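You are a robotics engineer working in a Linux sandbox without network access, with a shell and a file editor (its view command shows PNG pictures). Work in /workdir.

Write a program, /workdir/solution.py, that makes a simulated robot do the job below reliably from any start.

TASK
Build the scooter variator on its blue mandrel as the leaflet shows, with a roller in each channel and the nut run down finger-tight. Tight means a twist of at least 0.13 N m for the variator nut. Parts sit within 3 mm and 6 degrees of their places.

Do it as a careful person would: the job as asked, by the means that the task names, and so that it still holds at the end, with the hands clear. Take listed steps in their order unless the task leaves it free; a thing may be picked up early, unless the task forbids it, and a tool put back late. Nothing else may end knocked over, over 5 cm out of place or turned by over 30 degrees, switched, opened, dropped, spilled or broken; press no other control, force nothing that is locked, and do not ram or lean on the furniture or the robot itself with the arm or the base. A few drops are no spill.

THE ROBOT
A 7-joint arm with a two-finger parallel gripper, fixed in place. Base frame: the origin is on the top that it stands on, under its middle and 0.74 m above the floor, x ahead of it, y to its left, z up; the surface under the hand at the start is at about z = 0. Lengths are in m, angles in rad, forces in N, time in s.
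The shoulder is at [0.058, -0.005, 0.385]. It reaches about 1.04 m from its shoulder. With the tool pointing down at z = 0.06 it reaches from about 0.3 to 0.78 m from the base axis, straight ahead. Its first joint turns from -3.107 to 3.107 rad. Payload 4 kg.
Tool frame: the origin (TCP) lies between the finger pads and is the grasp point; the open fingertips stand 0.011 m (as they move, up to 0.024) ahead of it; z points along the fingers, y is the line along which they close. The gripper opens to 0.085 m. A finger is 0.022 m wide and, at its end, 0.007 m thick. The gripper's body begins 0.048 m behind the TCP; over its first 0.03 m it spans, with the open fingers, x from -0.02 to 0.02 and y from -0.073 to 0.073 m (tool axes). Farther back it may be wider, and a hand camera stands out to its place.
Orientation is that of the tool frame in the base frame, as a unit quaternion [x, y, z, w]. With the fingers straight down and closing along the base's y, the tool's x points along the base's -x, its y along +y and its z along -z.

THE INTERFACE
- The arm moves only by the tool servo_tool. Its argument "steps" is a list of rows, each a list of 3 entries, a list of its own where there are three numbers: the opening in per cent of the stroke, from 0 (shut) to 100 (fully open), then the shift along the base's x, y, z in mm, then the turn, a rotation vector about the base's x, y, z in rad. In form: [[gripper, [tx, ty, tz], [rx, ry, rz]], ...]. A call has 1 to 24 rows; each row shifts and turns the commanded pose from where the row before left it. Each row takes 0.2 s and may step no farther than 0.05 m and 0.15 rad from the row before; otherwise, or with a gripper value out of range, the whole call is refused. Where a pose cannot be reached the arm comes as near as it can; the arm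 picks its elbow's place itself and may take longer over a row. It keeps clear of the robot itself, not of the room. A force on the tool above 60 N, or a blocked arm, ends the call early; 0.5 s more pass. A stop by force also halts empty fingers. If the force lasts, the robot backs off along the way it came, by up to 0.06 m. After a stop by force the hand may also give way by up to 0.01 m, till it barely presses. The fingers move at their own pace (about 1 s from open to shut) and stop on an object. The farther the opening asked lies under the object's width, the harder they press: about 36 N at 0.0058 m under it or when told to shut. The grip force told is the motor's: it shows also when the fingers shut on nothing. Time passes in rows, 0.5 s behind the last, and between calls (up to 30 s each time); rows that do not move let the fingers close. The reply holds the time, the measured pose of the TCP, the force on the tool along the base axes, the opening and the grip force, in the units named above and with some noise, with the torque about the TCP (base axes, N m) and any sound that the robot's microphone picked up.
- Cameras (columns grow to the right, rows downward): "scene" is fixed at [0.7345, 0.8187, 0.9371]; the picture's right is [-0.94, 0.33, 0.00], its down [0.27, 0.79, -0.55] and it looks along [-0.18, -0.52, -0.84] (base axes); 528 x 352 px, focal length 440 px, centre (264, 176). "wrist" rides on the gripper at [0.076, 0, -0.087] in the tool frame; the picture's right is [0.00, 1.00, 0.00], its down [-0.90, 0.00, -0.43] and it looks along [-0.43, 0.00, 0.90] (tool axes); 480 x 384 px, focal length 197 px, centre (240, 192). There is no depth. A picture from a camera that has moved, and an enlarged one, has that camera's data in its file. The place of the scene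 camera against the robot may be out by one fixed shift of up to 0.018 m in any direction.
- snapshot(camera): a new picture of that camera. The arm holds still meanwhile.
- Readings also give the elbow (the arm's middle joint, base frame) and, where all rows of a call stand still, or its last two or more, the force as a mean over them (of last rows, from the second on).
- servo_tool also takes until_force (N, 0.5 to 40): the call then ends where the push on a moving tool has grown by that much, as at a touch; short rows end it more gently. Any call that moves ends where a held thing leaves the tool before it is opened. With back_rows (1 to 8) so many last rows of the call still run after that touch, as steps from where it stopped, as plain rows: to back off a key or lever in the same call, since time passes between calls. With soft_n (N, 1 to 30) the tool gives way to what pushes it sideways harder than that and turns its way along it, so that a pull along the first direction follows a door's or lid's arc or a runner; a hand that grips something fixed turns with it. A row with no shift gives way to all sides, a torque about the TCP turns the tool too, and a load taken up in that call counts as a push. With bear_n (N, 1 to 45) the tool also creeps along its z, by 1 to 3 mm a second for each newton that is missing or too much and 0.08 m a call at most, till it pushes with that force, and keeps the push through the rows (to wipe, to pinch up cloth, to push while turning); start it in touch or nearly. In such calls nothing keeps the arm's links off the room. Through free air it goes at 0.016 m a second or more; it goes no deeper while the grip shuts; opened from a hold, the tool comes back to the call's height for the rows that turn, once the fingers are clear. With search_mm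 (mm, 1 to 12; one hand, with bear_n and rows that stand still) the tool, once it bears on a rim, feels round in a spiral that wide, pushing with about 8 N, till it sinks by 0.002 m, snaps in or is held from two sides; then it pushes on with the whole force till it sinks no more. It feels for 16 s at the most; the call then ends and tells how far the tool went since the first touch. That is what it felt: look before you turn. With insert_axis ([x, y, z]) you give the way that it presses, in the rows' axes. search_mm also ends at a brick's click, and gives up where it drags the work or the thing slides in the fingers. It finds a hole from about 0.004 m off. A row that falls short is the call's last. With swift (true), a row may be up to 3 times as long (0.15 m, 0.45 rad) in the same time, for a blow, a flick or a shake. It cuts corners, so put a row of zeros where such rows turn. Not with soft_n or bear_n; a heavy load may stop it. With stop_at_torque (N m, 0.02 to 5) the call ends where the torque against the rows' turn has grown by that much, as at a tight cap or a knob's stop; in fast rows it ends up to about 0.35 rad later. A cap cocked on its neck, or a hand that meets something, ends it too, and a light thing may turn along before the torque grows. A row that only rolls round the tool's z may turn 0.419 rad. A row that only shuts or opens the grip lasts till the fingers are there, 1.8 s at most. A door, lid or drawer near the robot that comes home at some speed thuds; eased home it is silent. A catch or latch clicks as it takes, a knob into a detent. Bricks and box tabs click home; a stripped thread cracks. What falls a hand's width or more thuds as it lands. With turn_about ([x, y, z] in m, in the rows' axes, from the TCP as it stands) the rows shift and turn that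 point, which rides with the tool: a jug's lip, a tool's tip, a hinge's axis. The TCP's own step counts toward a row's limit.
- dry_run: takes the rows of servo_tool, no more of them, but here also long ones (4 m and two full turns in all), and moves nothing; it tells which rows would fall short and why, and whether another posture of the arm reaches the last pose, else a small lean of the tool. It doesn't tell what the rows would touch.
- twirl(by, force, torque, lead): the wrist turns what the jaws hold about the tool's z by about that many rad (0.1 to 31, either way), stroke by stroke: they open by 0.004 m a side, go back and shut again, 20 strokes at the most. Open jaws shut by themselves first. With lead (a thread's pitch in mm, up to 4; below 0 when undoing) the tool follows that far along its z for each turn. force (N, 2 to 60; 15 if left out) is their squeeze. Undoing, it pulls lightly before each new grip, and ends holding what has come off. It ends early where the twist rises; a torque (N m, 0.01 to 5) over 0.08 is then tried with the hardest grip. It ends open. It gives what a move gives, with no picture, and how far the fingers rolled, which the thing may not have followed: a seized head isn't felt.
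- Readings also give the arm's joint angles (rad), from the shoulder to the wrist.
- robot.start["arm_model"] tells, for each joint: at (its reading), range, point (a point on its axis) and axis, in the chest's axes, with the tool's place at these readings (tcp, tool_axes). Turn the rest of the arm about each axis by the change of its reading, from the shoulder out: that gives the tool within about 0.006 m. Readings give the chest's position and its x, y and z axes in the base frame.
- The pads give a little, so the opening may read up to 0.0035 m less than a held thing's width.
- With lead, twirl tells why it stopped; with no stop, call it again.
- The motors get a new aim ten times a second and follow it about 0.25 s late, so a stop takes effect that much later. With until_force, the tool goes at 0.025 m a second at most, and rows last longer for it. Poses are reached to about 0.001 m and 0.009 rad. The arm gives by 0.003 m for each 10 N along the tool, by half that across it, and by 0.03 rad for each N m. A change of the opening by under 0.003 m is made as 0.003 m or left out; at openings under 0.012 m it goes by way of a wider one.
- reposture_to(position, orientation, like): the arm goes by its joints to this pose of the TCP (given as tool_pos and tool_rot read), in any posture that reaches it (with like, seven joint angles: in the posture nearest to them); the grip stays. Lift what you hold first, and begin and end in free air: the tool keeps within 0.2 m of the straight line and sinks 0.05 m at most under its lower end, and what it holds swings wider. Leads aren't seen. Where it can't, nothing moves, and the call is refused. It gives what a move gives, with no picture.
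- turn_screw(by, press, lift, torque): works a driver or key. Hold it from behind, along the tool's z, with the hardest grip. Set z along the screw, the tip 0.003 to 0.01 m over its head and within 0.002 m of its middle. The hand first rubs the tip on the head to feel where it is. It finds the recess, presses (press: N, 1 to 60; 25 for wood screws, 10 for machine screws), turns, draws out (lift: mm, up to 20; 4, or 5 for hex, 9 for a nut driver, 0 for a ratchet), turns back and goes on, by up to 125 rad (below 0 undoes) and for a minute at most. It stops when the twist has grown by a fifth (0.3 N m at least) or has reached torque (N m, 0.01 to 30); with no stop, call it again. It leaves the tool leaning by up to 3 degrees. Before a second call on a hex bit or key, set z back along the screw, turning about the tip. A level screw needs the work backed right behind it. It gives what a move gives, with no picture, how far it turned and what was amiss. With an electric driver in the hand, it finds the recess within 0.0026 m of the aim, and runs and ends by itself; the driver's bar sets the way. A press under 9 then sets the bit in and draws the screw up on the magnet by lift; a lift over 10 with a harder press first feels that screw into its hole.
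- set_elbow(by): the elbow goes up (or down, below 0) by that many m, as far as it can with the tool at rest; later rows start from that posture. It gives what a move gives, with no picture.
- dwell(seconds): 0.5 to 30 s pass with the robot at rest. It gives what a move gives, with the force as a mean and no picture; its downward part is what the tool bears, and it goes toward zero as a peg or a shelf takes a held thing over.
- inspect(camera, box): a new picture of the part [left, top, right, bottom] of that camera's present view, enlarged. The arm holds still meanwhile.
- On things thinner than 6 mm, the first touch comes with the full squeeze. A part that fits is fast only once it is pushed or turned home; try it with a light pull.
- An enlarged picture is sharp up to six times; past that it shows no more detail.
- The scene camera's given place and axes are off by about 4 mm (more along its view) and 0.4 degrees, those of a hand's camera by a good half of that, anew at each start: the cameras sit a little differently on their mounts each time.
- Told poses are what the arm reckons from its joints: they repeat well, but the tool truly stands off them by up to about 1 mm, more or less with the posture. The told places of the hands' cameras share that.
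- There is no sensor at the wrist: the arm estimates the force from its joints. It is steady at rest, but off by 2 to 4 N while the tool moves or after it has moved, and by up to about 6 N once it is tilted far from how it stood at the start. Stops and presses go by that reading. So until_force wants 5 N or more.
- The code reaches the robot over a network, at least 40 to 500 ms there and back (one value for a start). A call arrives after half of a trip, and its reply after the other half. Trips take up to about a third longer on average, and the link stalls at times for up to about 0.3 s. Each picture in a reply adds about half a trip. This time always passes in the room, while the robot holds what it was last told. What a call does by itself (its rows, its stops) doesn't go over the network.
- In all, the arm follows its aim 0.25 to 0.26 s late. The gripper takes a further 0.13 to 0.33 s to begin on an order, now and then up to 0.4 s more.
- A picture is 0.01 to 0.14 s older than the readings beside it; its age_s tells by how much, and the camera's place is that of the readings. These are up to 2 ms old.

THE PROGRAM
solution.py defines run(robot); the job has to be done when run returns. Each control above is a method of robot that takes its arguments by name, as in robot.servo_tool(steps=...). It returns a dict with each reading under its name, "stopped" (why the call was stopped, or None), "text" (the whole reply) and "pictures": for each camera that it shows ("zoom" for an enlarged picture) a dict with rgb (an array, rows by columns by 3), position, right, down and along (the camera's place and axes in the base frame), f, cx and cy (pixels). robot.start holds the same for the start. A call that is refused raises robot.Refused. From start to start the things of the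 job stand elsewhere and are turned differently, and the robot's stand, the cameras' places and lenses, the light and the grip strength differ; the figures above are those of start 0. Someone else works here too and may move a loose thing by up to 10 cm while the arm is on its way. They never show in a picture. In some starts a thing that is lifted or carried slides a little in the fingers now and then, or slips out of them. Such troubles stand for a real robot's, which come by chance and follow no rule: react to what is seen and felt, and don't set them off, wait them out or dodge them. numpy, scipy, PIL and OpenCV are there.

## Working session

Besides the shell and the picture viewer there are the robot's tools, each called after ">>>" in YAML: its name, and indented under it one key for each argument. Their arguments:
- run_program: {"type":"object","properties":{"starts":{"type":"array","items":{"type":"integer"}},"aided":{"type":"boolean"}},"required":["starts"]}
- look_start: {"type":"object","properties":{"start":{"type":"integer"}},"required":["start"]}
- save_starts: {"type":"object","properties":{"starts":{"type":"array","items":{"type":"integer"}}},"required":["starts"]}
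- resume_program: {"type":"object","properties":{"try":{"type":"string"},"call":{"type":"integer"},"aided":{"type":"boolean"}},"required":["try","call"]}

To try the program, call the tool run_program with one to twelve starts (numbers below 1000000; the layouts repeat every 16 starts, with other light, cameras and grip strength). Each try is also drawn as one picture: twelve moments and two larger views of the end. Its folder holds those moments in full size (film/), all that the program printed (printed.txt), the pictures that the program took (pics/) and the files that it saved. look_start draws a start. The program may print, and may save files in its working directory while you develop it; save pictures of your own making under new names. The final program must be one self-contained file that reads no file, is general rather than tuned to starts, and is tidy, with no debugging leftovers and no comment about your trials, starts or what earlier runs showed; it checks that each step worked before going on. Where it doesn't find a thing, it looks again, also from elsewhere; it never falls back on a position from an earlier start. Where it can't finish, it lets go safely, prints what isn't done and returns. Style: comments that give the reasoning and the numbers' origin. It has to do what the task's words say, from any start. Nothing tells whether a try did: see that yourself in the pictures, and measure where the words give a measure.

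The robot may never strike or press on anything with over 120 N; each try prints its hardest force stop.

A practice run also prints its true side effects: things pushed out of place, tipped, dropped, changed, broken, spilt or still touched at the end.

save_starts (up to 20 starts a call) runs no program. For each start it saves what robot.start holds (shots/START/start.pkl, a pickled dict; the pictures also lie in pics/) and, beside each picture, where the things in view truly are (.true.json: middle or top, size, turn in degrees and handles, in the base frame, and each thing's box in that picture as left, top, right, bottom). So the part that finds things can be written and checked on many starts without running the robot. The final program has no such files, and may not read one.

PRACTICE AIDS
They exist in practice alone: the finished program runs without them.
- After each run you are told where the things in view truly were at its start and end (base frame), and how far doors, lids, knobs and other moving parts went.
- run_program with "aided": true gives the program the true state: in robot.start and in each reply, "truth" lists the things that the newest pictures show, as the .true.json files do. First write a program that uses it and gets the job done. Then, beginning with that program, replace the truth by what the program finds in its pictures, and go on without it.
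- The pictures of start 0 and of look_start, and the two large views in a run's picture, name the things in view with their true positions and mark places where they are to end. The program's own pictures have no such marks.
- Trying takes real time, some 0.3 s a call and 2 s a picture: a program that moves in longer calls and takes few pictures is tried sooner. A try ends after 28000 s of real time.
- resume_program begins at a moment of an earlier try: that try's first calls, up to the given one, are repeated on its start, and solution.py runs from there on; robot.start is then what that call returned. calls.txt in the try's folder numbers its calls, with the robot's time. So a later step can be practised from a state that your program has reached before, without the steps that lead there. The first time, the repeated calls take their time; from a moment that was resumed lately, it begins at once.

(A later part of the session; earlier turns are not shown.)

```bash
cd /workdir && cat src/70_job.py
```

```text
# ---------------------------------------------------------------------------------------------
# Getting about, looking, taking and putting down
# ---------------------------------------------------------------------------------------------

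TRAVEL_HEIGHTS = (0.23, 0.31, 0.4)   # of the TCP: over the shaft, or if need be over a leaflet
CARRY = 0.062            # under a carried part; the tallest loose one is 42 mm high
CARRY_STEP = 0.012       # per row, or 0.06 m/s
STACK = 0.061            # the radius of the built variator, with 3 mm to spare
BY_STACK = 0.12          # from the shaft; what is lost nearer than this may land on the stack
HOVER = 0.045            # the last look at a part is taken from so far over the grip
TOUCH = 7.0              # N; the force estimate wanders by up to 4 N in a move
DETOUR = 4.0             # the cost of setting a part down and taking it anew
SURE = 0.5               # the share of its edges that a part has to show
ON_BENCH = (0.01, 0.01, 0.0004, 0.004, 0.004, 0.3)      # spreads of a fit: x, y, z and turns
ASLANT = (0.01, 0.01, 0.001, 0.1, 0.1, 0.3)
ANYHOW = (0.01, 0.01, 0.01, 0.3, 0.3, 0.3)
IN_HAND = (0.003, 0.003, 0.002, 0.05, 0.05, 0.05)


class Hand:
    """The arm and its camera, with what is known of the bench."""

    def __init__(self, robot):
        self.arm = Arm(robot)
        self.eye, self.bench = Eye(self.arm), Bench()
        self.mandrel = None
        self.built = []          # (part, pose) of all that sits on the mandrel
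        self.held = None         # a Fit in the tool frame
        self.grip = None
        self.balked = []         # tool poses of grips that came to nothing
        self.rests = {}          # for shim and washer: their place on the rails, and the rails
        self.left_at = None      # where the part that is wanted was last let go of or lost

    def pose_of(self, part):
        return next((pose for other, pose in self.built if other is part), None)

    def stack_top(self):
        return max((pose.p[2] + part.height for part, pose in self.built), default=0.024)

    def on_stack(self, point):
        return flat_distance(point, self.mandrel.p) < STACK and point[2] > 0.034

    def outward(self, point):
        """The level direction from the shaft to a point at or under the rim of what is built
        on it; None for any other point."""
        near = self.pose_of(FINNED) and flat_distance(point, self.mandrel.p) < STACK + 0.025
        if near and not self.on_stack(point):
            return heading(bearing(point - self.mandrel.p))
        return None

    def fixed(self):
        return [(MANDREL, self.mandrel), *self.built] if self.mandrel else []

    def bodies(self):
        """The mandrel and what is built on it, as convex bodies with 3 mm to spare."""
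        if not self.mandrel:
            return []
        plate = self.mandrel.apply(box_corners((-0.064, -0.047, 0), (0.064, 0.047, 0.012)))
        stack = [pose.apply(drum(np.zeros(3), part.radius + 0.003, part.height))
                 for part, pose in self.built]
        return [plate, drum(self.mandrel.p, 0.011, 0.15), *stack]

    def obstacles(self, spare=None, under=False):
        """What the hand has to clear on its way down to the bench, but for the part spared.
        under leaves free the room below the stack, for a hand that comes from the side."""
        if spare and self.on_stack(spare.middle):
            return self.fixed()
        things = [(MANDREL, self.mandrel)] if self.mandrel else []
        things += [(cylinder(part.radius, pose.p[2] + part.height, pose.p[2] if under else -0.1),
                    upright(pose.p * LEVEL))
                   for part, pose in self.built if part not in (ROLLER, GUIDE)]
        for sighting in self.bench.sightings:
            if not spare or flat_distance(sighting.p, spare.middle) > spare.part.radius + 0.004:
                radius = sighting.kind.radius + (0.002 if sighting.kind is ROLLER else 0)
                things.append((cylinder(radius, sighting.height), upright(sighting.p * LEVEL)))
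        return things

    def crowding(self, tool, width, things):
        """0 where the hand has ample room, more where it has less, infinite where it touches."""
        points = tool.apply(hand_points(width))
        if points[:, 2].min() < 0 or self.arm.posture(tool) is None:
            return np.inf
        gap, cost = 1.0, 0.0
        if self.bench.gaps:
            gap = self.bench.gap(points) - 0.002
            if gap <= 0:
                gap, cost = self.bench.gap(points, leaning=True) - 0.002, 3.0
        for part, pose in things:
            near = points[points[:, 2] < pose.p[2] + part.height + 0.012]
            if gap > 0 and len(near) and flat_distance(tool.p, pose.p) < 0.4:
                gap = min(gap, part.distance(pose.local(near)).min() - 0.0005)
        return cost + 2 * max(1 - gap / 0.012, 0) ** 2 if gap > 0 else np.inf

    def awkwardness(self, tool):
        """A small cost for postures far from the plain one."""
        yaw, tilt = tool_angles(tool.R)
        return 0.3 * (wrap(yaw - self.arm.polar(tool.p)[1]) / np.pi) ** 2

    def within_reach(self, tool):
        above = self.arm.overhead(tool, TRAVEL_HEIGHTS[0])
        return bool(above) and self.arm.posture(tool) is not None and self.arm.reaches(tool)

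    def bulk(self):
        """Points on the hand and on what it holds, in the tool frame."""
        load = [self.held.pose.apply(self.held.part.corners)] if self.held else []
        return np.vstack([hand_points(self.arm.width), *load])

    def passes(self, tool, margin=0.015):
        """Whether the hand and what it holds are over the loose parts and clear of all else."""
        points = tool.apply(self.bulk())
        low = points[points[:, 2] < MANDREL.height + margin]
        return (points[:, 2].min() > CARRY - 0.012
                and (not self.bench.gaps or self.bench.gap(points, leaning=True) > 0.01)
                and all((part.distance(pose.local(low)) > margin).all()
                        for part, pose in self.fixed()))

    def can_swing(self, tool):
        joints = self.arm.posture(tool)
        return joints is not None and all(map(self.passes, self.arm.way_to(joints)))

    def creep(self, goal):
        """Goes level and slowly toward the goal while the way is free. Returns whether it was."""
        stops, way = [self.arm.aim], (goal.p - self.arm.aim.p) * LEVEL
        count, last = int(np.linalg.norm(way) / CARRY_STEP) + 1, self.arm.posture(self.arm.aim)
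        for _ in range(count):
            tool = stops[-1].shifted(way / count)
            joints = self.arm.posture(tool)
            # Joints that would have to jump are near the wrist's singular pose.
            if (last is None or joints is None or np.abs(joints - last).max() > 0.15
                    or not self.passes(tool, 0.008)):
                del stops[max(len(stops) - 3, 1):]       # leaves room to turn the hand
                break
            stops, last = [*stops, tool], joints
        if flat_distance(stops[0].p, stops[-1].p) > 0.001:
            self.go(stops[-1], step=CARRY_STEP)
        return len(stops) > count

    def carry(self, goal):
        """Takes the held part toward the goal low and slowly, so that it won't fall hard or roll
        far if it slips, and climbs only as it must: over the stack, or over the shaft. Returns
        whether it has come over the goal."""
        under = -min((self.bulk() @ pose.R[2]).min() for pose in (self.arm.aim, goal))
        over_stack = max(self.stack_top() + 0.012, goal.p[2] - under)
        turned = False
        for level in (CARRY, CARRY, over_stack, MANDREL.height + 0.016):
            if self.arm.aim.p[2] > level + under + 0.05:
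                continue
            self.rise(level + under)
            there = self.creep(goal)
            tool = Pose(self.arm.aim.p, goal.R)
            if not turned and self.can_swing(tool):
                self.arrive(self.arm.swing(tool), tool)
                turned = True
            if there and turned:
                return True
        return False

    def travel(self, goal):
        """Straight up, across by the joints and straight down to the goal."""
        if self.held and self.carry(goal):
            return self.go(goal)
        above = None
        for height in TRAVEL_HEIGHTS:
            above = self.arm.overhead(goal, height) or above
            if not above:
                raise Setback("the place is out of reach")
            self.rise(height)
            if self.can_swing(above):
                break
        self.arrive(self.arm.swing(above), above)
        if np.linalg.norm(above.p - goal.p) > 0.001:
            self.go(goal)

    def rise(self, height, step=0.03):
        tool = self.arm.aim
        if tool.p[2] < height - 0.005:
            self.go(self.arm.overhead(tool, height) or tool.shifted(UP * (height - tool.p[2])),
                    step=step)

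    def go(self, goal, step=0.03):
        self.arrive(self.arm.move(goal, step=step), goal)

    def arrive(self, stopped, goal):
        log('  go t', self.arm.reading['time'], 'miss', (self.arm.tool.p - goal.p) / MM, Rotation.from_matrix((self.arm.tool.inverse() @ goal).R).magnitude() / DEG, 'j', self.arm.joints, 'z', goal.p[2], stopped or '')  # dbg
        if self.held and not self.holding():
            raise Setback("it slipped out")
        if stopped:
            raise Setback(stopped)

    def lower(self, goal, force=TOUCH):
        """Moves gently toward the goal till something is touched. Returns the height left."""
        stopped = self.arm.move(goal, step=0.005, until_force=force)  # dbg
        log('  lower', (stopped or '')[:60], 'miss', (self.arm.tool.p - goal.p) / MM, self.arm.reading['ft_force'])  # dbg
        #: self.arm.move(goal, step=0.005, until_force=force)
        self.arrive(None, goal)
        return self.arm.tool.p[2] - goal.p[2]

    def holding(self):
        """The pads give by up to 3.5 mm; empty jaws go on shutting."""
        return self.arm.width > self.grip.width - 0.004

    def view(self, point, slant, distance, side=0.0):
        """Brings the camera to see the point from that distance, about so far from the vertical,
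        and if it can from that side (0 is the robot's)."""
        azimuth, things = self.arm.polar(point)[1], self.obstacles()
        options = []
        wanted = np.sin(slant) * heading(azimuth + side) - np.cos(slant) * UP
        for swing, tilt, off in itertools.product(range(-135, 136, 45), range(-25, 46, 10),
                                                  (0, 14, 28)):
            R = tool_axes(azimuth + swing * DEG, tilt * DEG)
            angle = (tilt + off) * DEG - CAMERA_DIP
            along = np.sin(angle) * heading(azimuth + swing * DEG) - np.cos(angle) * UP
            cost = 500 * np.linalg.norm(along - wanted) + abs(swing) / 2 + abs(tilt - 10) + off
            options.append((cost, Pose(point - distance * along - R @ CAMERA_AT, R)))
        for _, tool in sorted(options, key=lambda option: option[0]):
            if self.crowding(tool, self.arm.width, things) < 0.01 and self.within_reach(tool):
                return self.travel(tool)
        raise Setback("there is no room to look at it")

    def glance(self):
        picture = self.eye.wide()
        self.bench.sight(picture, self.bodies())
        return picture

    def sweep(self, azimuth, spread, twist=0.0):
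        """Takes overlapping pictures from 0.52 m up, in three arcs about the robot."""
        pictures, arcs = [], ((0.33, 0, 32), (0.47, 11, 22), (0.61, 24, 17))
        for ring, (radius, tilt, step) in enumerate(arcs):
            count = int(spread * (1 - 0.2 * ring) / (step * DEG) + 0.5)
            for k in range(-count, count + 1)[::1 - 2 * (ring % 2)]:
                at = azimuth + k * step * DEG + twist / 3
                R = tool_axes(at + twist, tilt * DEG)
                tool = Pose(self.arm.at_polar(radius, at, 0.52) - R @ CAMERA_AT, R)
                if self.within_reach(tool):
                    with suppress(Setback):      # a picture from short of the aim will do as well
                        self.travel(tool)
                    pictures.append(self.glance())
        return pictures

    def look_round_mandrel(self):
        """What lies close to the stack is hidden by it from most sides."""
        for side in (0, 1.3, 2.6, -2.6, -1.3):
            with suppress(Setback):
                self.view(self.mandrel.p + 0.03 * UP, 25 * DEG, 0.36, side)
                self.glance()

    def measure(self, picture, part, near):
        """Fits the part, lying in any of its ways, within 16 mm of a point."""
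        fits = [Fit(part, upright(near))]
        for rank, stance in enumerate(stances(part)):
            seen_at = picture.on_plane(picture.project(near), stance.apply(part.middle)[2])
            start = stance.shifted(seen_at * LEVEL)
            if MANDREL.distance(self.mandrel.local([*seen_at[:2], 0.004])[None]) < 0:
                start = start.shifted(PLATE_TOP * UP)
            for guess in search(picture, part, lying_ways(part, start), 0.016, self.fixed()):
                fit = refine([picture], part, guess, ON_BENCH, self.fixed())
                fit.worth -= 0.1 * abs(fit.worth) * (rank > 0)
                fits.append(fit)
        level = best_fit(fits)
        if part in (DOG, FINNED, SLIDING, RAMP) and level.share < 0.85:
            # A disc that has fallen may lean on whatever it fell on.
            guesses = [part.stance(turn(heading(side) * lean * DEG) @ level.pose.R)
                       .shifted(level.middle * LEVEL)
                       for side in np.arange(0, 360, 45) * DEG for lean in (6, 12, 19)]
            for guess in search(picture, part, guesses, 0.012, self.fixed()):
                fit = refine([picture], part, guess, ASLANT, self.fixed())
                fit.worth -= 0.15 * abs(fit.worth)
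                fits += [fit] * (fit.pose.lean > 3 * DEG)
        return best_fit(fits)

    def locate(self, part, picture, point, reach, side):
        """Fits a part that may have fallen on or against something, in any attitude. Its matches
        in one picture slide along the line of sight till they match in a second one, too."""
        self.view(point, 35 * DEG, 0.26, side)
        pictures, fits = [picture, self.eye.close(point, reach + part.radius + 0.01)], []
        attitudes = [pose.R for stance in stances(part) for pose in lying_ways(part, stance)]
        attitudes += list(Rotation.random(300, random_state=0).as_matrix())     # 15 degrees apart
        guesses = [Pose(point - R @ part.middle, R) for R in attitudes]
        twins = [pose.apply(part.corners) for other, pose in self.built if other is part]
        for first, second in (pictures, pictures[::-1]):
            hue = self.bench.hue_mask(first, part) & ~first.silhouette(twins)
            hue = ndimage.binary_opening(hue, iterations=2)
            within = ndimage.binary_dilation(hue, iterations=6)
< truncated lines 286-314 >
...15)
        fit = self.locate(part, picture, point, reach, side)
        # Beside the stack lie other parts too, so a fit there has to be beyond doubt.
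        return (fit, picture) if fit and (self.on_stack(fit.middle) or fit.share > 0.75) else None

    def examine(self, part, sighting, side):
        """Looks closely at a sighting. Returns the part's fit and the picture if that is it."""
        slant, outward = 15 * DEG, self.outward(sighting.p)
        if outward is not None:
            inward = bearing(-outward) - self.arm.polar(sighting.p)[1]
            slant, side = 30 * DEG, inward + wrap(side) / 4
        self.view(sighting.p, slant, 0.33, side)
        self.glance()
        if sighting not in self.bench.sightings:
            return None
        picture = self.eye.close(sighting.p, part.radius + 0.03)
        fit = self.measure(picture, part, sighting.p)
        rivals = [self.measure(picture, other, sighting.p) for other in LOOKS if other is not part
                  and misfit(other, sighting.features) < misfit(part, sighting.features) + 8]
        dbg('find', picture, fit, self.fixed(), fit.worth / part.spacing / len(part.points), [(r.part.name, round(float(r.share), 2)) for r in rivals])  # dbg
        # The other kits, which have like parts, begin about 0.4 m from the mandrel.
        far = flat_distance(fit.middle, self.mandrel.p)
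        if self.left_at is not None:
            far = min(far, 0.3 + flat_distance(fit.middle, self.left_at))
        enough = np.interp(far, [0.3, 0.5], [0.58, 0.75])
        best = max(each.share for each in (fit, *rivals))
        if (self.left_at is not None or sighting.setbacks) and part.radius < 0.03 and best < 0.8:
            tumbled = self.locate(part, picture, sighting.p, 0.02, side + 0.8)
            if tumbled and tumbled.share > max(0.65, enough, best):
                return tumbled, picture
        sure = fit.share > enough and best_fit([fit, *rivals]) is fit
        return (fit, picture) if sure and self.plausible([picture], fit) else None

    def find(self, part):
        """Returns the part's fit and the picture that this came from."""
        lost = self.left_at is not None
        near = self.left_at if lost else self.mandrel.p
        for round_ in range(4):
            if lost and (round_ or flat_distance(near, self.mandrel.p) < BY_STACK):
                # A ring that cocks does so at the shaft's taper, 0.124 m up.
                height = 0.124 if round_ % 2 else self.stack_top() - 0.005
                with suppress(Setback):
                    if found := self.look_on_stack(part, height, 1.3 * (-1) ** (round_ // 2)):
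                        return found
            tried = []
            while len(tried) < 4 + 2 * round_:
                untried = [s for s in self.bench.candidates(part, near) if s not in tried]
                if not untried:
                    break
                sighting = untried[0]
                tried.append(sighting)
                with suppress(Setback):
                    if found := self.examine(part, sighting, 2.0 * (round_ + sighting.setbacks)):
                        self.bench.claim(found[0])
                        return found
                sighting.setbacks += 1
            self.look_round_mandrel()
            spread, twist = (55 + 15 * round_) * DEG, 0.5 * (-1) ** round_
            self.sweep(self.arm.polar(self.mandrel.p)[1], spread, twist)
        raise GiveUp(f"no {part.name} was found")

    def choose_grip(self, fit, further, rest=()):
        """The best grip that has room. further gives the cost of building the part in from a
        grip; where that can't be done, the grip only serves to set the part down elsewhere."""
        outward, ways, rated = self.outward(fit.middle), [], []
        if outward is None or flat_distance(fit.middle, self.mandrel.p) > STACK + fit.part.radius:
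            ways.append((HOVER * UP, [0], [*self.obstacles(fit), *rest]))
        if outward is not None:      # from under the stack's rim the way leads out sideways
            ways.append((0.04 * outward + 0.03 * UP, np.linspace(0, 1, 5),
                         [*self.obstacles(fit, under=True), *rest]))
        for grip in sorted(grips(fit), key=self.plain_cost):
            cost, crowding = self.plain_cost(grip), np.inf
            if len(rated) >= 6 and cost > rated[5][0]:
                break
            if self.crowding(grip.tool, grip.width, ways[-1][2]) == np.inf:
                continue
            for (way, stations, things), play in itertools.product(ways, (0.012, 0.006)):
                tight = 0.5 * (play < 0.01) + max(
                    self.crowding(grip.tool.shifted(way * k), grip.width + play, things)
                    for k in stations)
                if tight < crowding:
                    crowding, grip.opening, grip.way_out = tight, grip.width + play, way
            if crowding == np.inf:
                continue
            if grip.turn_over is None:
                onward = further(grip)
                if onward == np.inf:
                    grip.turn_over, onward = 0.0, DETOUR
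                cost += onward
            rated = sorted([*rated, (cost + crowding, grip)], key=lambda pair: pair[0])
        for cost, grip in rated:
            if self.within_reach(grip.tool):
                log('  grip', 'cost', cost, 'yaw/tilt', wrap(tool_angles(grip.tool.R)[0] - self.arm.polar(grip.tool.p)[1]) / DEG, tool_angles(grip.tool.R)[1] / DEG, 'open', grip.opening, 'turn', grip.turn_over, 'r', self.arm.polar(grip.tool.p)[0])  # dbg
                return grip
            self.balked.append(grip.tool)
        return None

    def plain_cost(self, grip):
        tilt = tool_angles(grip.tool.R)[1]
        cost = grip.cost + self.awkwardness(grip.tool)
        cost += 3 * sum(flat_distance(tool.p, grip.tool.p) < 0.015
                        and np.linalg.norm(tool.R - grip.tool.R) < 0.4 for tool in self.balked)
        if grip.turn_over:
            return cost + abs(abs(tilt) - 45 * DEG)
        return cost + (tilt / (30 * DEG)) ** 2 + DETOUR * (grip.turn_over is not None)

    def look_closer(self, fit):
        """From just over the part, its size also tells whether it lies on a rack, 5 to 8 mm up."""
        part = fit.part
        picture = self.eye.close(fit.middle, part.radius + 0.015)

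        def fits(lift, spread):
            start = fit.pose.shifted(lift * UP)
            return [refine([picture], part, guess, spread, self.fixed())
                    for guess in search(picture, part, [start], 0.006, self.fixed(), keep=2)]

        raised = [new for new in fits(0.006, ASLANT) if new.middle[2] > fit.middle[2] + 0.004]
        again = best_fit(fits(0, ASLANT if slant_of(part, fit.pose).any() else ON_BENCH) + raised)
        dbg('hover', picture, again, self.fixed(), again and (again.middle - fit.middle) / MM)  # dbg
        if not again or again.share < 0.6:
            raise Setback("it isn't where it was")
        return again

    def take(self, fit, grip):
        """Looks again from just over the part, grips it and lifts it."""
        part = fit.part
        # Till it has worked, this counts against the grip and against the view of the part.
        self.balked.append(grip.tool)
        for sighting in self.bench.near(fit.middle, part.radius + 0.004):
            sighting.setbacks += 1
        self.arm.set_width(grip.opening)
        self.travel(grip.tool.shifted(grip.way_out))
        again = self.look_closer(fit)
        change = again.pose @ fit.pose.inverse()
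        if part.period == 0 and abs(fit.pose.R[2, 2]) > 0.7:
            tool = grip.tool.shifted(again.middle - fit.middle)
        else:
            tool = grip.tool.turned(change.yaw * UP, fit.middle).shifted(again.middle - fit.middle)
        self.go(tool.shifted(0.6 * grip.way_out))
        if self.lower(tool.shifted(-grip.press * UP)) > grip.press + 0.0013:
            raise Setback("the fingers met something")
        self.grip = grip
        self.arm.set_width(0.0)
        log('  closed', self.arm.width / MM, 'for', grip.width / MM, self.arm.reading['grip_force'])  # dbg
        if not grip.least - 0.004 < self.arm.width < grip.width + 0.0015:
            raise Setback("the fingers didn't close on it")
        if grip.least < grip.width:
            grip.width = self.arm.width
        self.balked.pop()
        self.bench.forget(again.middle, part.radius + 0.004)
        pose = self.arm.tool.inverse() @ righted(part, again.pose)
        self.held = Fit(part, pose.shifted([0, -pose.apply(part.middle)[1], 0]))
        lifted = self.arm.aim.shifted(grip.way_out)
        self.go(self.arm.overhead(lifted, 0.0) or lifted, step=0.012)

    def look_in_hand(self):
        """Measures how the part sits between the fingers, where it may have slid or swung."""
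        part = self.held.part
        picture = self.eye.close(self.arm.tool.apply(self.held.middle), part.radius + 0.01)
        tool, expected = picture.tool, picture.tool @ self.held.pose
        middle, across = expected.apply(part.middle), tool.R[:, 1]
        look = partial(search, picture, part, others=self.fixed())

        def improved(best, guesses):
            fits = [refine([picture], part, guess, IN_HAND, self.fixed()) for guess in guesses]
            # Whatever else it does, it stays midway between the jaws.
            return best_fit([best, *(fit for fit in fits
                                     if abs((fit.middle - tool.p) @ across) < 0.0014)])

        slid = [expected.shifted(-UP * depth * MM) for depth in range(-4, 15)]
        fit = improved(Fit(part, expected),
                       [expected, *look(slid, 0.0008), *look([expected], 0.006, keep=2)])
        swung = [fit.pose.turned(across * angle * DEG, tool.apply(0.02 * UP))
                 for angle in range(-18, 19, 3)]
        fit = improved(fit, look(swung, 0.002, keep=2))
        fit = improved(fit, look(spun(part, fit.pose), 0.002, keep=2))
        if fit.share < 0.35:
            dbg('hand', picture, fit, self.fixed(), 'FAILED')  # dbg
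            raise Setback("it can't be made out in the fingers")
        # One picture tells distance only by size, good to 0.15 mm of the radius. So along the
        # line of sight, what was known before counts too; the height only if it hasn't slid.
        sight, moved = fit.middle - picture.camera.p, fit.middle - middle
        has_slid = abs(np.cross(unit(sight), moved) @ across) > 0.0012
        pull = sight / np.array([0.0007, 0.0007, 0.005 if has_slid else 0.0003]) ** 2
        back = (pull @ moved) / (pull @ sight + (part.radius / 0.00015) ** 2)
        change = tool.inverse() @ fit.pose.shifted(-back * sight)
        dbg('hand', picture, fit, self.fixed(), (change.apply(part.middle) - self.held.middle) / MM, Rotation.from_matrix(change.R @ self.held.pose.R.T).as_rotvec() / DEG, 'SLID' * bool(has_slid))  # dbg
        self.held = Fit(part, change)
        return picture

    def let_go(self):
        self.arm.set_width(self.grip.width + 0.004)
        self.held = None

    def clear_places(self, tilt):
        """Tool poses of that tilt for setting the held part down, roomy and near ones first."""
        part, held, things, spots = self.held.part, self.held.pose, self.obstacles(), []
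        if part in self.rests:       # it is gripped best from there
            place, rails = self.rests[part]
            tools = [upright(place, yaw) @ held.inverse() for yaw in np.arange(0, 360, 10) * DEG]
            rated = [(self.crowding(tool, self.grip.width + 0.005, things + rails)
                      + self.awkwardness(tool), tool) for tool in tools]
            yield from (tool for cost, tool in sorted(rated, key=lambda pair: pair[0])
                        if cost < np.inf and self.within_reach(tool))
        azimuths = self.arm.polar(self.mandrel.p)[1] + np.arange(-0.9, 0.9, 0.06)
        for radius, azimuth in itertools.product(np.arange(0.32, 0.66, 0.03), azimuths):
            spot = self.arm.at_polar(radius, azimuth, 0.005)
            # Tall things stand off farther, since the hand is wider than its fingers.
            room = min(self.bench.gap(spot[None]), self.bench.gap(spot[None] + 0.07 * UP) - 0.07,
                       flat_distance(spot, self.mandrel.p) - 0.11,
                       *(other.distance(pose.local(spot[None]))[0] for other, pose in things))
            if room > part.radius + 0.01:
                far = sum(flat_distance(spot, to) for to in (self.mandrel.p, self.arm.aim.p))
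                merit = min(room - part.radius, 0.05) - 0.05 * (far + abs(radius - 0.5))
                spots.append((merit, spot))
        for _, spot in sorted(spots, key=lambda option: -option[0]):
            for swing in (0, np.pi / 2, -np.pi / 2):
                R = tool_axes(self.arm.polar(spot)[1] + swing, tilt)
                # Whichever is lower, the part or the fingertips, comes down on the bench.
                points = np.vstack([held.apply(part.corners), hand_points(self.grip.width)])
                tool = Pose([*(spot - R @ self.held.middle)[:2], -(points @ R[2]).min()], R)
                if (self.crowding(tool.shifted(0.001 * UP), self.grip.width + 0.005, things) < 1
                        and self.within_reach(tool)):
                    yield tool

    def handy(self, tool):
        """Whether the held part, let go of in that pose, could be taken in a proper grip."""
        things = self.obstacles()
        return any(grip.turn_over != 0 and self.crowding(grip.tool, grip.opening, things) < 2
                   and self.arm.overhead(grip.tool, TRAVEL_HEIGHTS[0])
                   for grip in grips(Fit(self.held.part, tool @ self.held.pose)))

    def put_aside(self):
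        """Sets the held part down where there is room all round, turned over if its grip says
        so. Failing that, it goes back to where it came from."""
        part, tilt = self.held.part, tool_angles(self.grip.tool.R)[1] + (self.grip.turn_over or 0)
        for last_try in (False, True):
            places, spare = itertools.tee(itertools.islice(self.clear_places(tilt), 24))
            tool, way_out = next(filter(self.handy, places), None) or next(spare, None), HOVER * UP
            if not tool:
                tool, way_out = self.grip.tool, self.grip.way_out
                self.balked.append(tool)
            log('  aside', tool.p, tool_angles(tool.R)[1] / DEG)  # dbg
            self.travel(tool.shifted(way_out))
            # A part that has slid touches a few mm early; over 8 mm early, something lies there.
            if self.lower(tool.shifted(-0.002 * UP)) < 0.01 or last_try:
                break
            self.bench.note_rack(tool.apply(self.held.middle))
            self.go(tool.shifted(way_out), step=0.012)
        self.left_at = self.arm.tool.apply(self.held.middle)
        self.bench.expect(part, self.left_at, 1.0)
        self.let_go()
        self.go(tool.shifted(way_out), step=0.012)
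```

```bash
cd /workdir && cat src/80_job.py
```

```text
# ---------------------------------------------------------------------------------------------
# The job
# ---------------------------------------------------------------------------------------------

# How high over the bench each part's underside sits when it is built in: the mandrel's shoulder
# and then the parts' lengths. The sliding face goes round the boss.
SEATS = {DOG: 0.0245, FINNED: 0.034, SHIM: 0.065, BOSS: 0.067, SLIDING: 0.067, RAMP: 0.098,
         COLLAR: 0.115, WASHER: 0.127, NUT: 0.1365}
NUT_TRAVEL = 0.007       # from the start of the thread, where the nut comes to rest, to the washer
# In the sliding face's frame: a roller at the inner end of its channel, and a guide on its post.
ROLLER_SEAT = Pose([0.0277, 0.0075, 0.021], turn([np.pi / 2, 0, 0]))
GUIDE_SEAT = Pose([0.04715, 0, 0.0269])
ON_SHAFT = (0.0005, 0.0005, 0.0003, 0.002, 0.002, 0.05)      # spreads of a fit
ALONG_SHAFT = (0.0005, 0.0005, 0.003, 0.01, 0.01, 0.1)
IN_POCKET = (0.001, 0.001, 0.002, 0.05, 0.05, 0.05)
THREAD_PITCH = 1.25      # mm; from the turns that it takes to the washer
NUT_TORQUE = 0.25        # N m; about twice the 0.13 that is asked for


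class Job(Hand):
    """The steps of the leaflet."""

    def __init__(self, robot):
        super().__init__(robot)
        self.bias = np.zeros(3)      # from where the shaft is seen to where it is felt

    def find_mandrel(self):
        """Looks for the blue plate, first where the scene camera is aimed."""
        scene = told_camera(self.arm.robot.start["pictures"]["scene"])
        azimuth = self.arm.polar(scene.p - scene.R[:, 2] * scene.p[2] / scene.R[2, 2])[1]
        for swing in (0, 0.4, -0.4, -0.8, 0.8, 0.2, -0.2, -1.2, 1.2):
            R = tool_axes(azimuth + swing, 12 * DEG)
            tool = Pose(self.arm.at_polar(0.46, azimuth + swing, 0.52) - R @ CAMERA_AT, R)
            if not self.within_reach(tool):
                continue
            with suppress(Setback):
                self.travel(tool)
            picture, cell = self.eye.wide(), 0.002
            self.bench.chroma = BENCH_CHROMA
            self.bench.learn_colour([picture], (0.2, 0.12, 0.08))
            origin = picture.camera.p[:2] - 250 * cell
            colour = picture.on_grid(picture.chroma - self.bench.chroma, origin, cell, 500, 0.009)
            blue = ndimage.binary_closing(Bench.hues(colour)["blue"], iterations=6)
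            labels, count = ndimage.label(blue)
            fits = []
            for label in range(1, count + 1):
                cells = np.argwhere(labels == label)[:, ::-1].astype(np.float32)
                if 0.005 < len(cells) * cell ** 2 < 0.014:         # the plate covers 0.011 m^2
                    guess = upright([*(origin + np.array(cv2.minAreaRect(cells)[0]) * cell), 0])
                    if picture.shows(drum(guess.p, 0.05, 0.03)).all():
                        fits += [refine([picture], MANDREL, pose, (0.01, 0.01, 0.01, 0.01, 0.01, 1))
                                 for pose in search(picture, MANDREL, spun(MANDREL, guess), 0.015)]
            fit = best_fit(fits)
            dbg('mandrel', picture, fit, (), len(fits))  # dbg
            if fit and fit.share > SURE:
                return upright(fit.pose.p * LEVEL, fit.pose.yaw)
        raise GiveUp("the mandrel wasn't found")

    def map_bench(self, pictures):
        self.bench.sightings = []
        for picture in pictures:
            picture.camera = picture.told @ self.eye.mount
            self.bench.sight(picture, self.bodies())
        self.bench.chart(pictures, self.bodies())

    def calibrate_camera(self):
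        """Looks at the mandrel with the hand turned every way, from near and far."""
        azimuth, pictures, fits = self.arm.polar(self.mandrel.p)[1], [], []
        aim = self.mandrel.p + MANDREL.middle
        views = ((0, 25, 0.27), (70, 25, 0.35), (140, 0, 0.28), (100, 0, 0.22), (0, 0, 0.35),
                 (0, -15, 0.22), (-100, 0, 0.22), (-140, 0, 0.28), (-70, 25, 0.35), (0, 10, 0.23))
        for swing, tilt, distance in views:
            R = tool_axes(azimuth + swing * DEG, tilt * DEG)
            tool = Pose(aim - R @ (CAMERA_AT + distance * self.eye.told.R[:, 2]), R)
            if self.crowding(tool, STROKE, self.obstacles()) > 0 or not self.within_reach(tool):
                continue
            with suppress(Setback):
                self.travel(tool)
            picture = self.eye.close(aim, 0.085)
            fit = best_fit([refine([picture], MANDREL, pose, (0.01, 0.01, 0.01, 0.01, 0.01, 0.1))
                            for pose in search(picture, MANDREL, [self.mandrel], 0.02)])
            dbg('calib', picture, fit, (), '')  # dbg
            if fit and fit.share > SURE:
                pictures.append(picture)
                fits.append(fit)
        if len(fits) < 4:
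            raise GiveUp("the mandrel can't be made out")
        self.eye.mount, self.mandrel = calibrate(pictures, fits)
        log('mount', self.eye.mount.p / MM, Rotation.from_matrix(self.eye.mount.R).as_rotvec() / MM, 'mandrel', self.mandrel.p / MM, self.mandrel.yaw / DEG, len(fits))  # dbg

    def get_bearings(self):
        self.mandrel = self.find_mandrel()
        pictures = self.sweep(self.arm.polar(self.mandrel.p)[1], 55 * DEG)
        self.bench.learn_colour(pictures, (0.08, 0.08))
        self.map_bench(pictures)
        self.calibrate_camera()
        self.map_bench(pictures)
        dbg_map(self)  # dbg

    def identify(self, sighting):
        """The fit of the small part that was sighted, or None."""
        unlike = partial(misfit, features=sighting.features)
        for part in sorted((ROLLER, GUIDE, BOSS, COLLAR, NUT), key=unlike):
            if unlike(part) < 16 and (found := self.examine(part, sighting, 0.0)):
                return found[0]
        return None

    def move_aside(self, fit):
        """Returns whether the part could be taken and set down where there is room."""
        grip = self.choose_grip(fit, lambda grip: 0.0)
        if grip:
            self.take(fit, grip)
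            self.put_aside()
        return bool(grip)

    def make_room(self):
        """The stack will overhang the plate: small parts that it would box in are moved first."""
        stack = [(part, upright(self.mandrel.p + SEATS[part] * UP))
                 for part in (FINNED, SLIDING, RAMP)]
        for sighting in self.bench.near(self.mandrel.p, STACK + 0.045):
            with suppress(Setback):
                if fit := self.identify(sighting):
                    self.built = stack
                    later = self.choose_grip(fit, lambda grip: 0.0)
                    self.built = []
                    log('ROOM', fit.part.name, flat_distance(fit.middle, self.mandrel.p) / MM, later and later.turn_over)  # dbg
                    if not later or later.turn_over == 0:
                        self.move_aside(fit)
            self.recover()

    def free(self, fit):
        """Moves the nearest small neighbour of a part that the fingers can't get at."""
        left_at, self.left_at = self.left_at, None
        for sighting in self.bench.near(fit.middle, fit.part.radius + 0.07):
            with suppress(Setback):
                if flat_distance(sighting.p, fit.middle) < fit.part.radius + 0.004:
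                    sighting.setbacks += 2       # its own; a twin with more room comes first
                elif (neighbour := self.identify(sighting)) and self.move_aside(neighbour):
                    break
            self.recover()
        self.left_at = left_at

    def follow_turn(self, pictures):
        """The sliding face and the ramp plate turn freely on the shaft: measures how they stand."""
        centre = self.mandrel.p
        load = [(self.held.part, self.arm.tool @ self.held.pose)] if self.held else []
        for part in filter(self.pose_of, (RAMP, SLIDING)):
            others = [(other, pose) for other, pose in self.fixed() if other is not part]
            covered = others + load
            yaws, spread = self.pose_of(part).yaw + np.arange(-6, 6.1, 1.5) * DEG, ON_SHAFT
            if part is RAMP and self.pose_of(GUIDE):     # guides cover its notches and tie it on
                yaws, spread = [self.pose_of(SLIDING).yaw], (*ON_SHAFT[:5], 0.002)
            at = [*centre[:2], self.mandrel.p[2] + SEATS[part]]
            fit = best_fit([refine(pictures, part, upright(at, yaw), spread, covered, (4, 3, 2))
                            for yaw in yaws])
            dbg('turn', pictures[-1], fit, covered, wrap(fit.pose.yaw - self.pose_of(part).yaw) / DEG, (fit.pose.p - self.mandrel.p) / MM)  # dbg
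            if fit.share > SURE:
                centre = fit.pose.p
                self.built = [*others[1:], (part, upright(centre, fit.pose.yaw))]

    def leaflet_yaw(self):
        """The leaflet's view from above has one post over the middle of the plate's far side."""
        across = self.mandrel.R[:, 1]
        return bearing(across * np.sign(across @ (self.mandrel.p - self.arm.shoulder)))

    def seats(self, part):
        """The poses in which the part may be built in next."""
        if part in (ROLLER, GUIDE):
            angles = range(30, 360, 60) if part is ROLLER else range(0, 360, 120)
            seats = [self.pose_of(SLIDING) @ upright([0, 0, 0], angle * DEG)
                     @ (ROLLER_SEAT if part is ROLLER else GUIDE_SEAT) for angle in angles]
            return [seat for seat in seats if all(flat_distance(seat.p, pose.p) > 0.015
                                                  for other, pose in self.built if other is part)]
        if part is SLIDING:
            yaws = self.leaflet_yaw() + np.arange(3) * 120 * DEG
        elif part is RAMP:
            yaws = self.pose_of(SLIDING).yaw + np.arange(3) * 120 * DEG
        else:
            yaws = self.mandrel.yaw + np.arange(11, 360, 30) * DEG
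        # Washer and nut have only 1 mm of play, about the arm's own error. So the shaft's place is
        # taken from the ramp plate, as last seen from where the hand is now.
        axis = (self.pose_of(RAMP) or self.mandrel).p
        return [upright([*axis[:2], self.mandrel.p[2] + SEATS[part]], yaw) for yaw in yaws]

    def placings(self, part, held, width):
        """For a part held so: (cost, its seat, the tool's pose to let go in), best first."""
        options = []
        for seat in self.seats(part):
            if part is ROLLER:
                # The fingers are too wide for the channel: they stop 1.5 mm over its ribs and as
                # far from the hub, and the roller drops in.
                outward, tools = seat.R[:, 0], []
                tips = seat.apply(part.middle) + 0.0028 * outward + 0.0025 * UP
                for swing in (0, np.pi):
                    tool = fingertips_at(tips, seat.yaw + swing, 0.0, width)
                    off = (tips - (tool @ held).apply(part.middle)) * LEVEL
                    tools.append(tool.shifted(off - min(off @ outward, 0.001) * outward))
            else:
                tools = [seat @ held.inverse()]
            for tool in tools:
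                points = self.mandrel.local(tool.apply(hand_points(width)))
                points = points[np.hypot(points[:, 0], points[:, 1]) < 0.02]
                # The palm must not come down on the shaft, nor the fingers on the hub under the
                # shim, which is as wide as that. The part slides the rest of the way.
                fall = 0.008 * (part is SHIM)
                while len(points) and MANDREL.distance(points + fall * UP).min() < 0.0012:
                    fall += 0.002
                tool = tool.shifted((fall + 0.002 * (fall > 0)) * UP)
                cost = self.crowding(tool, width + 0.005, []) + self.awkwardness(tool) + 10 * fall
                stretched = self.arm.posture(tool.shifted(0.1 * UP)) is None
                if stretched or (fall and part in (ROLLER, GUIDE)):
                    cost = np.inf
                options.append((cost, seat, tool))
        return sorted(options, key=lambda option: option[0])

    def fetch(self, part):
        """Ends holding the part so that it can be built in."""
        for _ in range(5):
            fit, picture = self.find(part)
            pose, rails = righted(part, fit.pose), self.rails_under(fit, picture)

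            def further(grip):
                held = grip.tool.inverse() @ pose
                if part is NUT and abs(tool_angles(grip.tool.R)[1]) > 1 * DEG:
                    return np.inf        # it is run down by turning about the tool's own axis
                if part in self.rests and not rails:
                    return np.inf        # held by its very edge, it would swing on the shaft
                # In the fingers, a guide shows its place better from the slot's side.
                blind = part is GUIDE and held.R[0, 0] < 0
                return self.placings(part, held, grip.width)[0][0] + 0.6 * blind

            grip = self.choose_grip(fit, further, rails)
            if not grip:
                self.free(fit)
                raise Setback("there is no room for the fingers")
            self.take(fit, grip)
            if grip.turn_over is None:
                return
            self.put_aside()
        raise Setback("it doesn't come to lie right")

    def rails_under(self, fit, picture):
        """Shim and washer lie on two rails, which the fingers have to stay beside."""
        if fit.part not in (SHIM, WASHER) or abs(fit.pose.p[2] - REST_HEIGHT) > 0.002:
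            return []
        cover = [(fit.part, fit.pose)]
        guesses = spun(REST, upright(fit.pose.p * LEVEL))
        rest = best_fit([refine([picture], REST, pose, ON_BENCH, cover)
                         for pose in search(picture, REST, guesses, 0.003, cover)])
        if not rest:
            raise Setback("its rails can't be made out")
        dbg('rest', picture, rest, cover, rest.pose.yaw / DEG)  # dbg
        self.rests[fit.part] = fit.pose.p, [(REST, rest.pose)]
        self.bench.note_rack(fit.middle)
        return [(REST, rest.pose)]

    def put_in(self):
        """Lowers the held part into its place. Returns that place."""
        part, on_shaft = self.held.part, self.held.part in SEATS
        _, seat, tool = min(
            self.placings(part, self.held.pose, self.grip.width),
            key=lambda option: option[0] + 5 * flat_distance(option[1].p, self.arm.aim.p))
        entry = self.mandrel.p[2] + MANDREL.height if on_shaft else seat.p[2] + 0.015
        nudge = self.bias * on_shaft

        def at_height(tool, z):
            return tool.shifted(UP * (z - (tool @ self.held.pose).p[2]))

        def remoteness(tool):
            here = self.arm.aim
            return np.linalg.norm(tool.R - here.R) + 100 * flat_distance(tool.p, here.p)

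        self.travel(at_height(tool, entry + 0.012))
        for attempt in range(5):
            picture = self.look_in_hand()
            if self.pose_of(SLIDING):
                self.follow_turn([picture, self.eye.close(self.mandrel.p + 0.1 * UP, 0.06)])
            _, seat, placing = min(self.placings(part, self.held.pose, self.grip.width),
                                   key=lambda option: remoteness(option[2]))
            # A ring that has missed the shaft was tipped up on the side where the shaft is. With
            # no such hint, the aim goes round from the third try on. The arm errs by about 1 mm.
            lean, grope = (self.arm.tool @ self.held.pose).R[:, 2] * LEVEL, 0.0
            if attempt and on_shaft and np.linalg.norm(lean) > 1.3 * DEG:
                nudge = nudge - 0.0008 * unit(lean)
            elif attempt > 1:
                grope = 0.001 * heading(attempt * 2.5)
            tool = placing.shifted(nudge + grope)
            force = TOUCH if part is NUT else min(10 + 3 * attempt, 20) + 5 * (part is GUIDE)
            self.go(at_height(tool, entry + 0.005))
            if (part is GUIDE and not self.pose_of(GUIDE)
                    and self.lower(at_height(tool, entry - 0.0055), force) < 0.0015):
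                # Once on its post, the first guide turns the sliding face to match the notch.
                lag = wrap(self.pose_of(RAMP).yaw - self.pose_of(SLIDING).yaw, RAMP.period)
                tool = tool.turned(lag * UP, self.mandrel.p)
                self.go(at_height(tool, entry - 0.0065))
            # What can be led all the way is pressed on its seat; the arm gives 2 mm at 7 N.
            press = 0.002 * ((tool @ self.held.pose).p[2] < seat.p[2] + 1e-4)
            left = self.lower(tool.shifted(-press * UP), force) - press
            log('  reached', ((self.arm.tool @ self.held.pose).p[2] - seat.p[2]) / MM, 'over seat; left', left / MM)  # dbg
            if left < (0.004 if on_shaft else 0.002):
                if part is GUIDE:
                    self.turn_back(tool)
                elif on_shaft:
                    self.learn_bias(part, tool.p - placing.p, self.arm.tool.p - tool.p)
                return seat
            if part is ROLLER:       # a rib's flat top doesn't pull: the miss is the arm's own
                nudge = (tool.p - self.arm.tool.p) * LEVEL
            self.go(at_height(self.arm.aim, entry + 0.012), step=0.01)
        raise Setback("it won't go into its place")

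    def learn_bias(self, part, nudge, pull):
        """A bore has 0.3 mm of play, so the shaft pulls the hand to where it truly stands. Not
        all of the pull is taken over, since the arm also misses by 0.3 mm in free air."""
        self.bias = (nudge + 0.7 * pull) * LEVEL
        if part is RAMP:         # from now on the aim goes by the stack as it is seen
            self.bias -= (self.pose_of(SLIDING).p - self.mandrel.p) * LEVEL
        log('  bias', self.bias / MM)  # dbg

    def turn_back(self, tool):
        """Each touch turns the sliding face a little. The seated guide leads it back."""
        post = bearing((tool @ self.held.pose).p - self.pose_of(SLIDING).p)
        drift = wrap(post - self.leaflet_yaw(), SLIDING.period)
        log('  drift', drift / DEG)  # dbg
        if abs(drift) > 1.2 * DEG:       # a millimetre at the post; less is lost in the play
            self.go(tool.turned(-drift * UP, self.mandrel.p))

    def back_off(self):
        """Straight up till the fingertips are over the shaft."""
        self.rise(MANDREL.height + 0.045, step=0.015)

    def check(self, part, seat):
        """Looks for the part in its seat, from aslant, where height shows, and if need be from a
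        second side. A roller or guide may be in any free seat. Returns its pose if it is there."""
        middle, small = seat.apply(part.middle), part in (ROLLER, GUIDE)
        side = seat.yaw + np.pi - self.arm.polar(middle)[1] if small else 0.0
        spread = IN_POCKET if small else ALONG_SHAFT
        for swing in (0, 1.2, -1.2):
            try:
                self.view(middle, (20 if part is ROLLER else 35) * DEG, 0.24, side + swing)
            except Setback:
                continue
            picture, fits = self.eye.close(middle, part.radius + 0.02), []
            if small:
                self.follow_turn([picture, self.eye.close(self.mandrel.p + 0.1 * UP, 0.06)])
            for place in self.seats(part) if small else [seat]:
                lifts = [0] if part is ROLLER else np.arange(-3, 21, 1.5)
                guesses = [place.shifted(UP * lift * MM) for lift in lifts]
                if not small:
                    guesses = [turned for guess in guesses for turned in spun(part, guess)]
                fits += [(refine([picture], part, guess, spread, self.fixed()), place)
                         for guess in search(picture, part, guesses, 0.001, self.fixed())]
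            if fits: dbg('check', picture, max(fits, key=lambda pair: pair[0].worth)[0], self.fixed(), np.array([self.bench.hue_share(picture, f, self.fixed()) for f, _ in fits][:3]))  # dbg
            # An empty channel has edges much like a roller's, and a hub like the shim's, but not
            # their hue. The thin shim fills about a third of its outline with it.
            fits = [(fit, place) for fit, place in fits if fit.share > SURE
                    and self.bench.hue_share(picture, fit, self.fixed()) > 0.15]
            if fits:
                fit, place = max(fits, key=lambda pair: pair[0].worth)
                log('  off', (fit.middle - place.apply(part.middle)) / MM, fit.pose.yaw / DEG)  # dbg
                if np.linalg.norm(fit.middle - place.apply(part.middle)) < 0.003:
                    return upright(place.p, fit.pose.yaw) if part in (SLIDING, RAMP) else place
        return None

    def recover(self):
        """Sets down what is still held, or else frees the fingers, and goes up."""
        for _ in range(3):
            with suppress(Setback):
                if self.held and self.holding():
                    self.back_off()
                    self.put_aside()
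                elif self.held:
                    # The first place to look for what has slipped out is right below.
                    self.left_at = self.arm.tool.p * LEVEL
                    if flat_distance(self.left_at, self.mandrel.p) > 0.07:
                        self.bench.expect(self.held.part, self.left_at, 1e-3)
                    self.held = None
                if not self.arm.opening:
                    self.arm.set_width(max(self.arm.width + 0.006, 0.02))
                self.back_off()
                return self.arm.set_width(STROKE)
        raise GiveUp("the arm can't get clear")

    def build_in(self, part):
        self.left_at = None
        for attempt in range(10):
            log('==', part.name, attempt, 't', self.arm.reading['time'])  # dbg
            try:
                self.fetch(part)
                seat = self.put_in()
                self.let_go()
                self.left_at = seat.p
            except Setback as setback:
                print(f"{part.name}: {setback}")
                log('SETBACK', setback, 'at', self.arm.tool.p / MM)  # dbg
                # What slips out over the mandrel may well have fallen into its place.
                here, seat, slipped = self.arm.tool.p, None, self.held and not self.holding()
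                if slipped and flat_distance(here, self.mandrel.p) < BY_STACK:
                    seat = min(self.seats(part), key=lambda seat: flat_distance(seat.p, here))
            self.recover()
            place = seat and self.check(part, seat)
            if place:
                return self.built.append((part, place))
        raise GiveUp(f"the {part.name} couldn't be built in")

    def run_nut_down(self):
        """Turns the nut till the twist has risen to the torque in two goes in a row, and makes
        sure that this was on the washer."""
        start = self.built.pop()[1]
        home, left = start.shifted(-NUT_TRAVEL * UP), NUT_TRAVEL
        width = GRIP_WIDTHS[NUT] * MM + 0.008
        for _ in range(3):
            tight, yaw = 0, self.arm.polar(home.p)[1]
            with suppress(Setback):
                self.arm.set_width(width)
                tips = home.p + FINGER_FLOORS[NUT][0] * MM * UP
                self.travel(fingertips_at(tips + 0.03 * UP, yaw, 0.0, width))
                for _ in range(8):
                    yaw = tool_angles(self.arm.aim.R)[0]
                    if self.lower(fingertips_at(tips + left * UP, yaw, 0.0, width)) > 0.002:
                        raise Setback("the fingers met something")
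                    reply = self.arm.call("twirl", by=15.0, force=15.0, torque=NUT_TORQUE,
                                          lead=THREAD_PITCH)
                    log('twirl', reply['time'], np.array(reply['tool_pos']) / MM, reply['fingers rolled'], reply['stopped'])  # dbg
                    left = max(left - reply["fingers rolled"] / (2 * np.pi) * THREAD_PITCH * MM, 0)
                    tight = tight + 1 if "torque asked" in (reply["stopped"] or "") else 0
                    if tight == 2:
                        break
            self.recover()
            if tight == 2 and self.check(NUT, home):
                return self.built.append((NUT, home))
        raise GiveUp("the nut doesn't go down tight")

    def stand_clear(self):
        """Ends with empty fingers, high over the bench."""
        with suppress(Setback, GiveUp, self.arm.robot.Refused):
            if self.mandrel:
                self.recover()
            self.rise(TRAVEL_HEIGHTS[1])


ORDER = [DOG, FINNED, SHIM, BOSS, SLIDING, *[ROLLER] * 6, RAMP, *[GUIDE] * 3, COLLAR, WASHER, NUT]


def run(robot):
    job, steps = Job(robot), [f"fit the {part.name}" for part in ORDER] + ["run the nut down"]
    try:
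        job.get_bearings()
        job.make_room()
        for part in ORDER:
            job.build_in(part)
            steps.pop(0)
        job.run_nut_down()
        print("The variator is built and its nut is tight.")
    except (GiveUp, robot.Refused) as reason:
        print(f"Not finished: {reason}. Still to do: {', '.join(steps)}.")
    finally:
        job.stand_clear()
```

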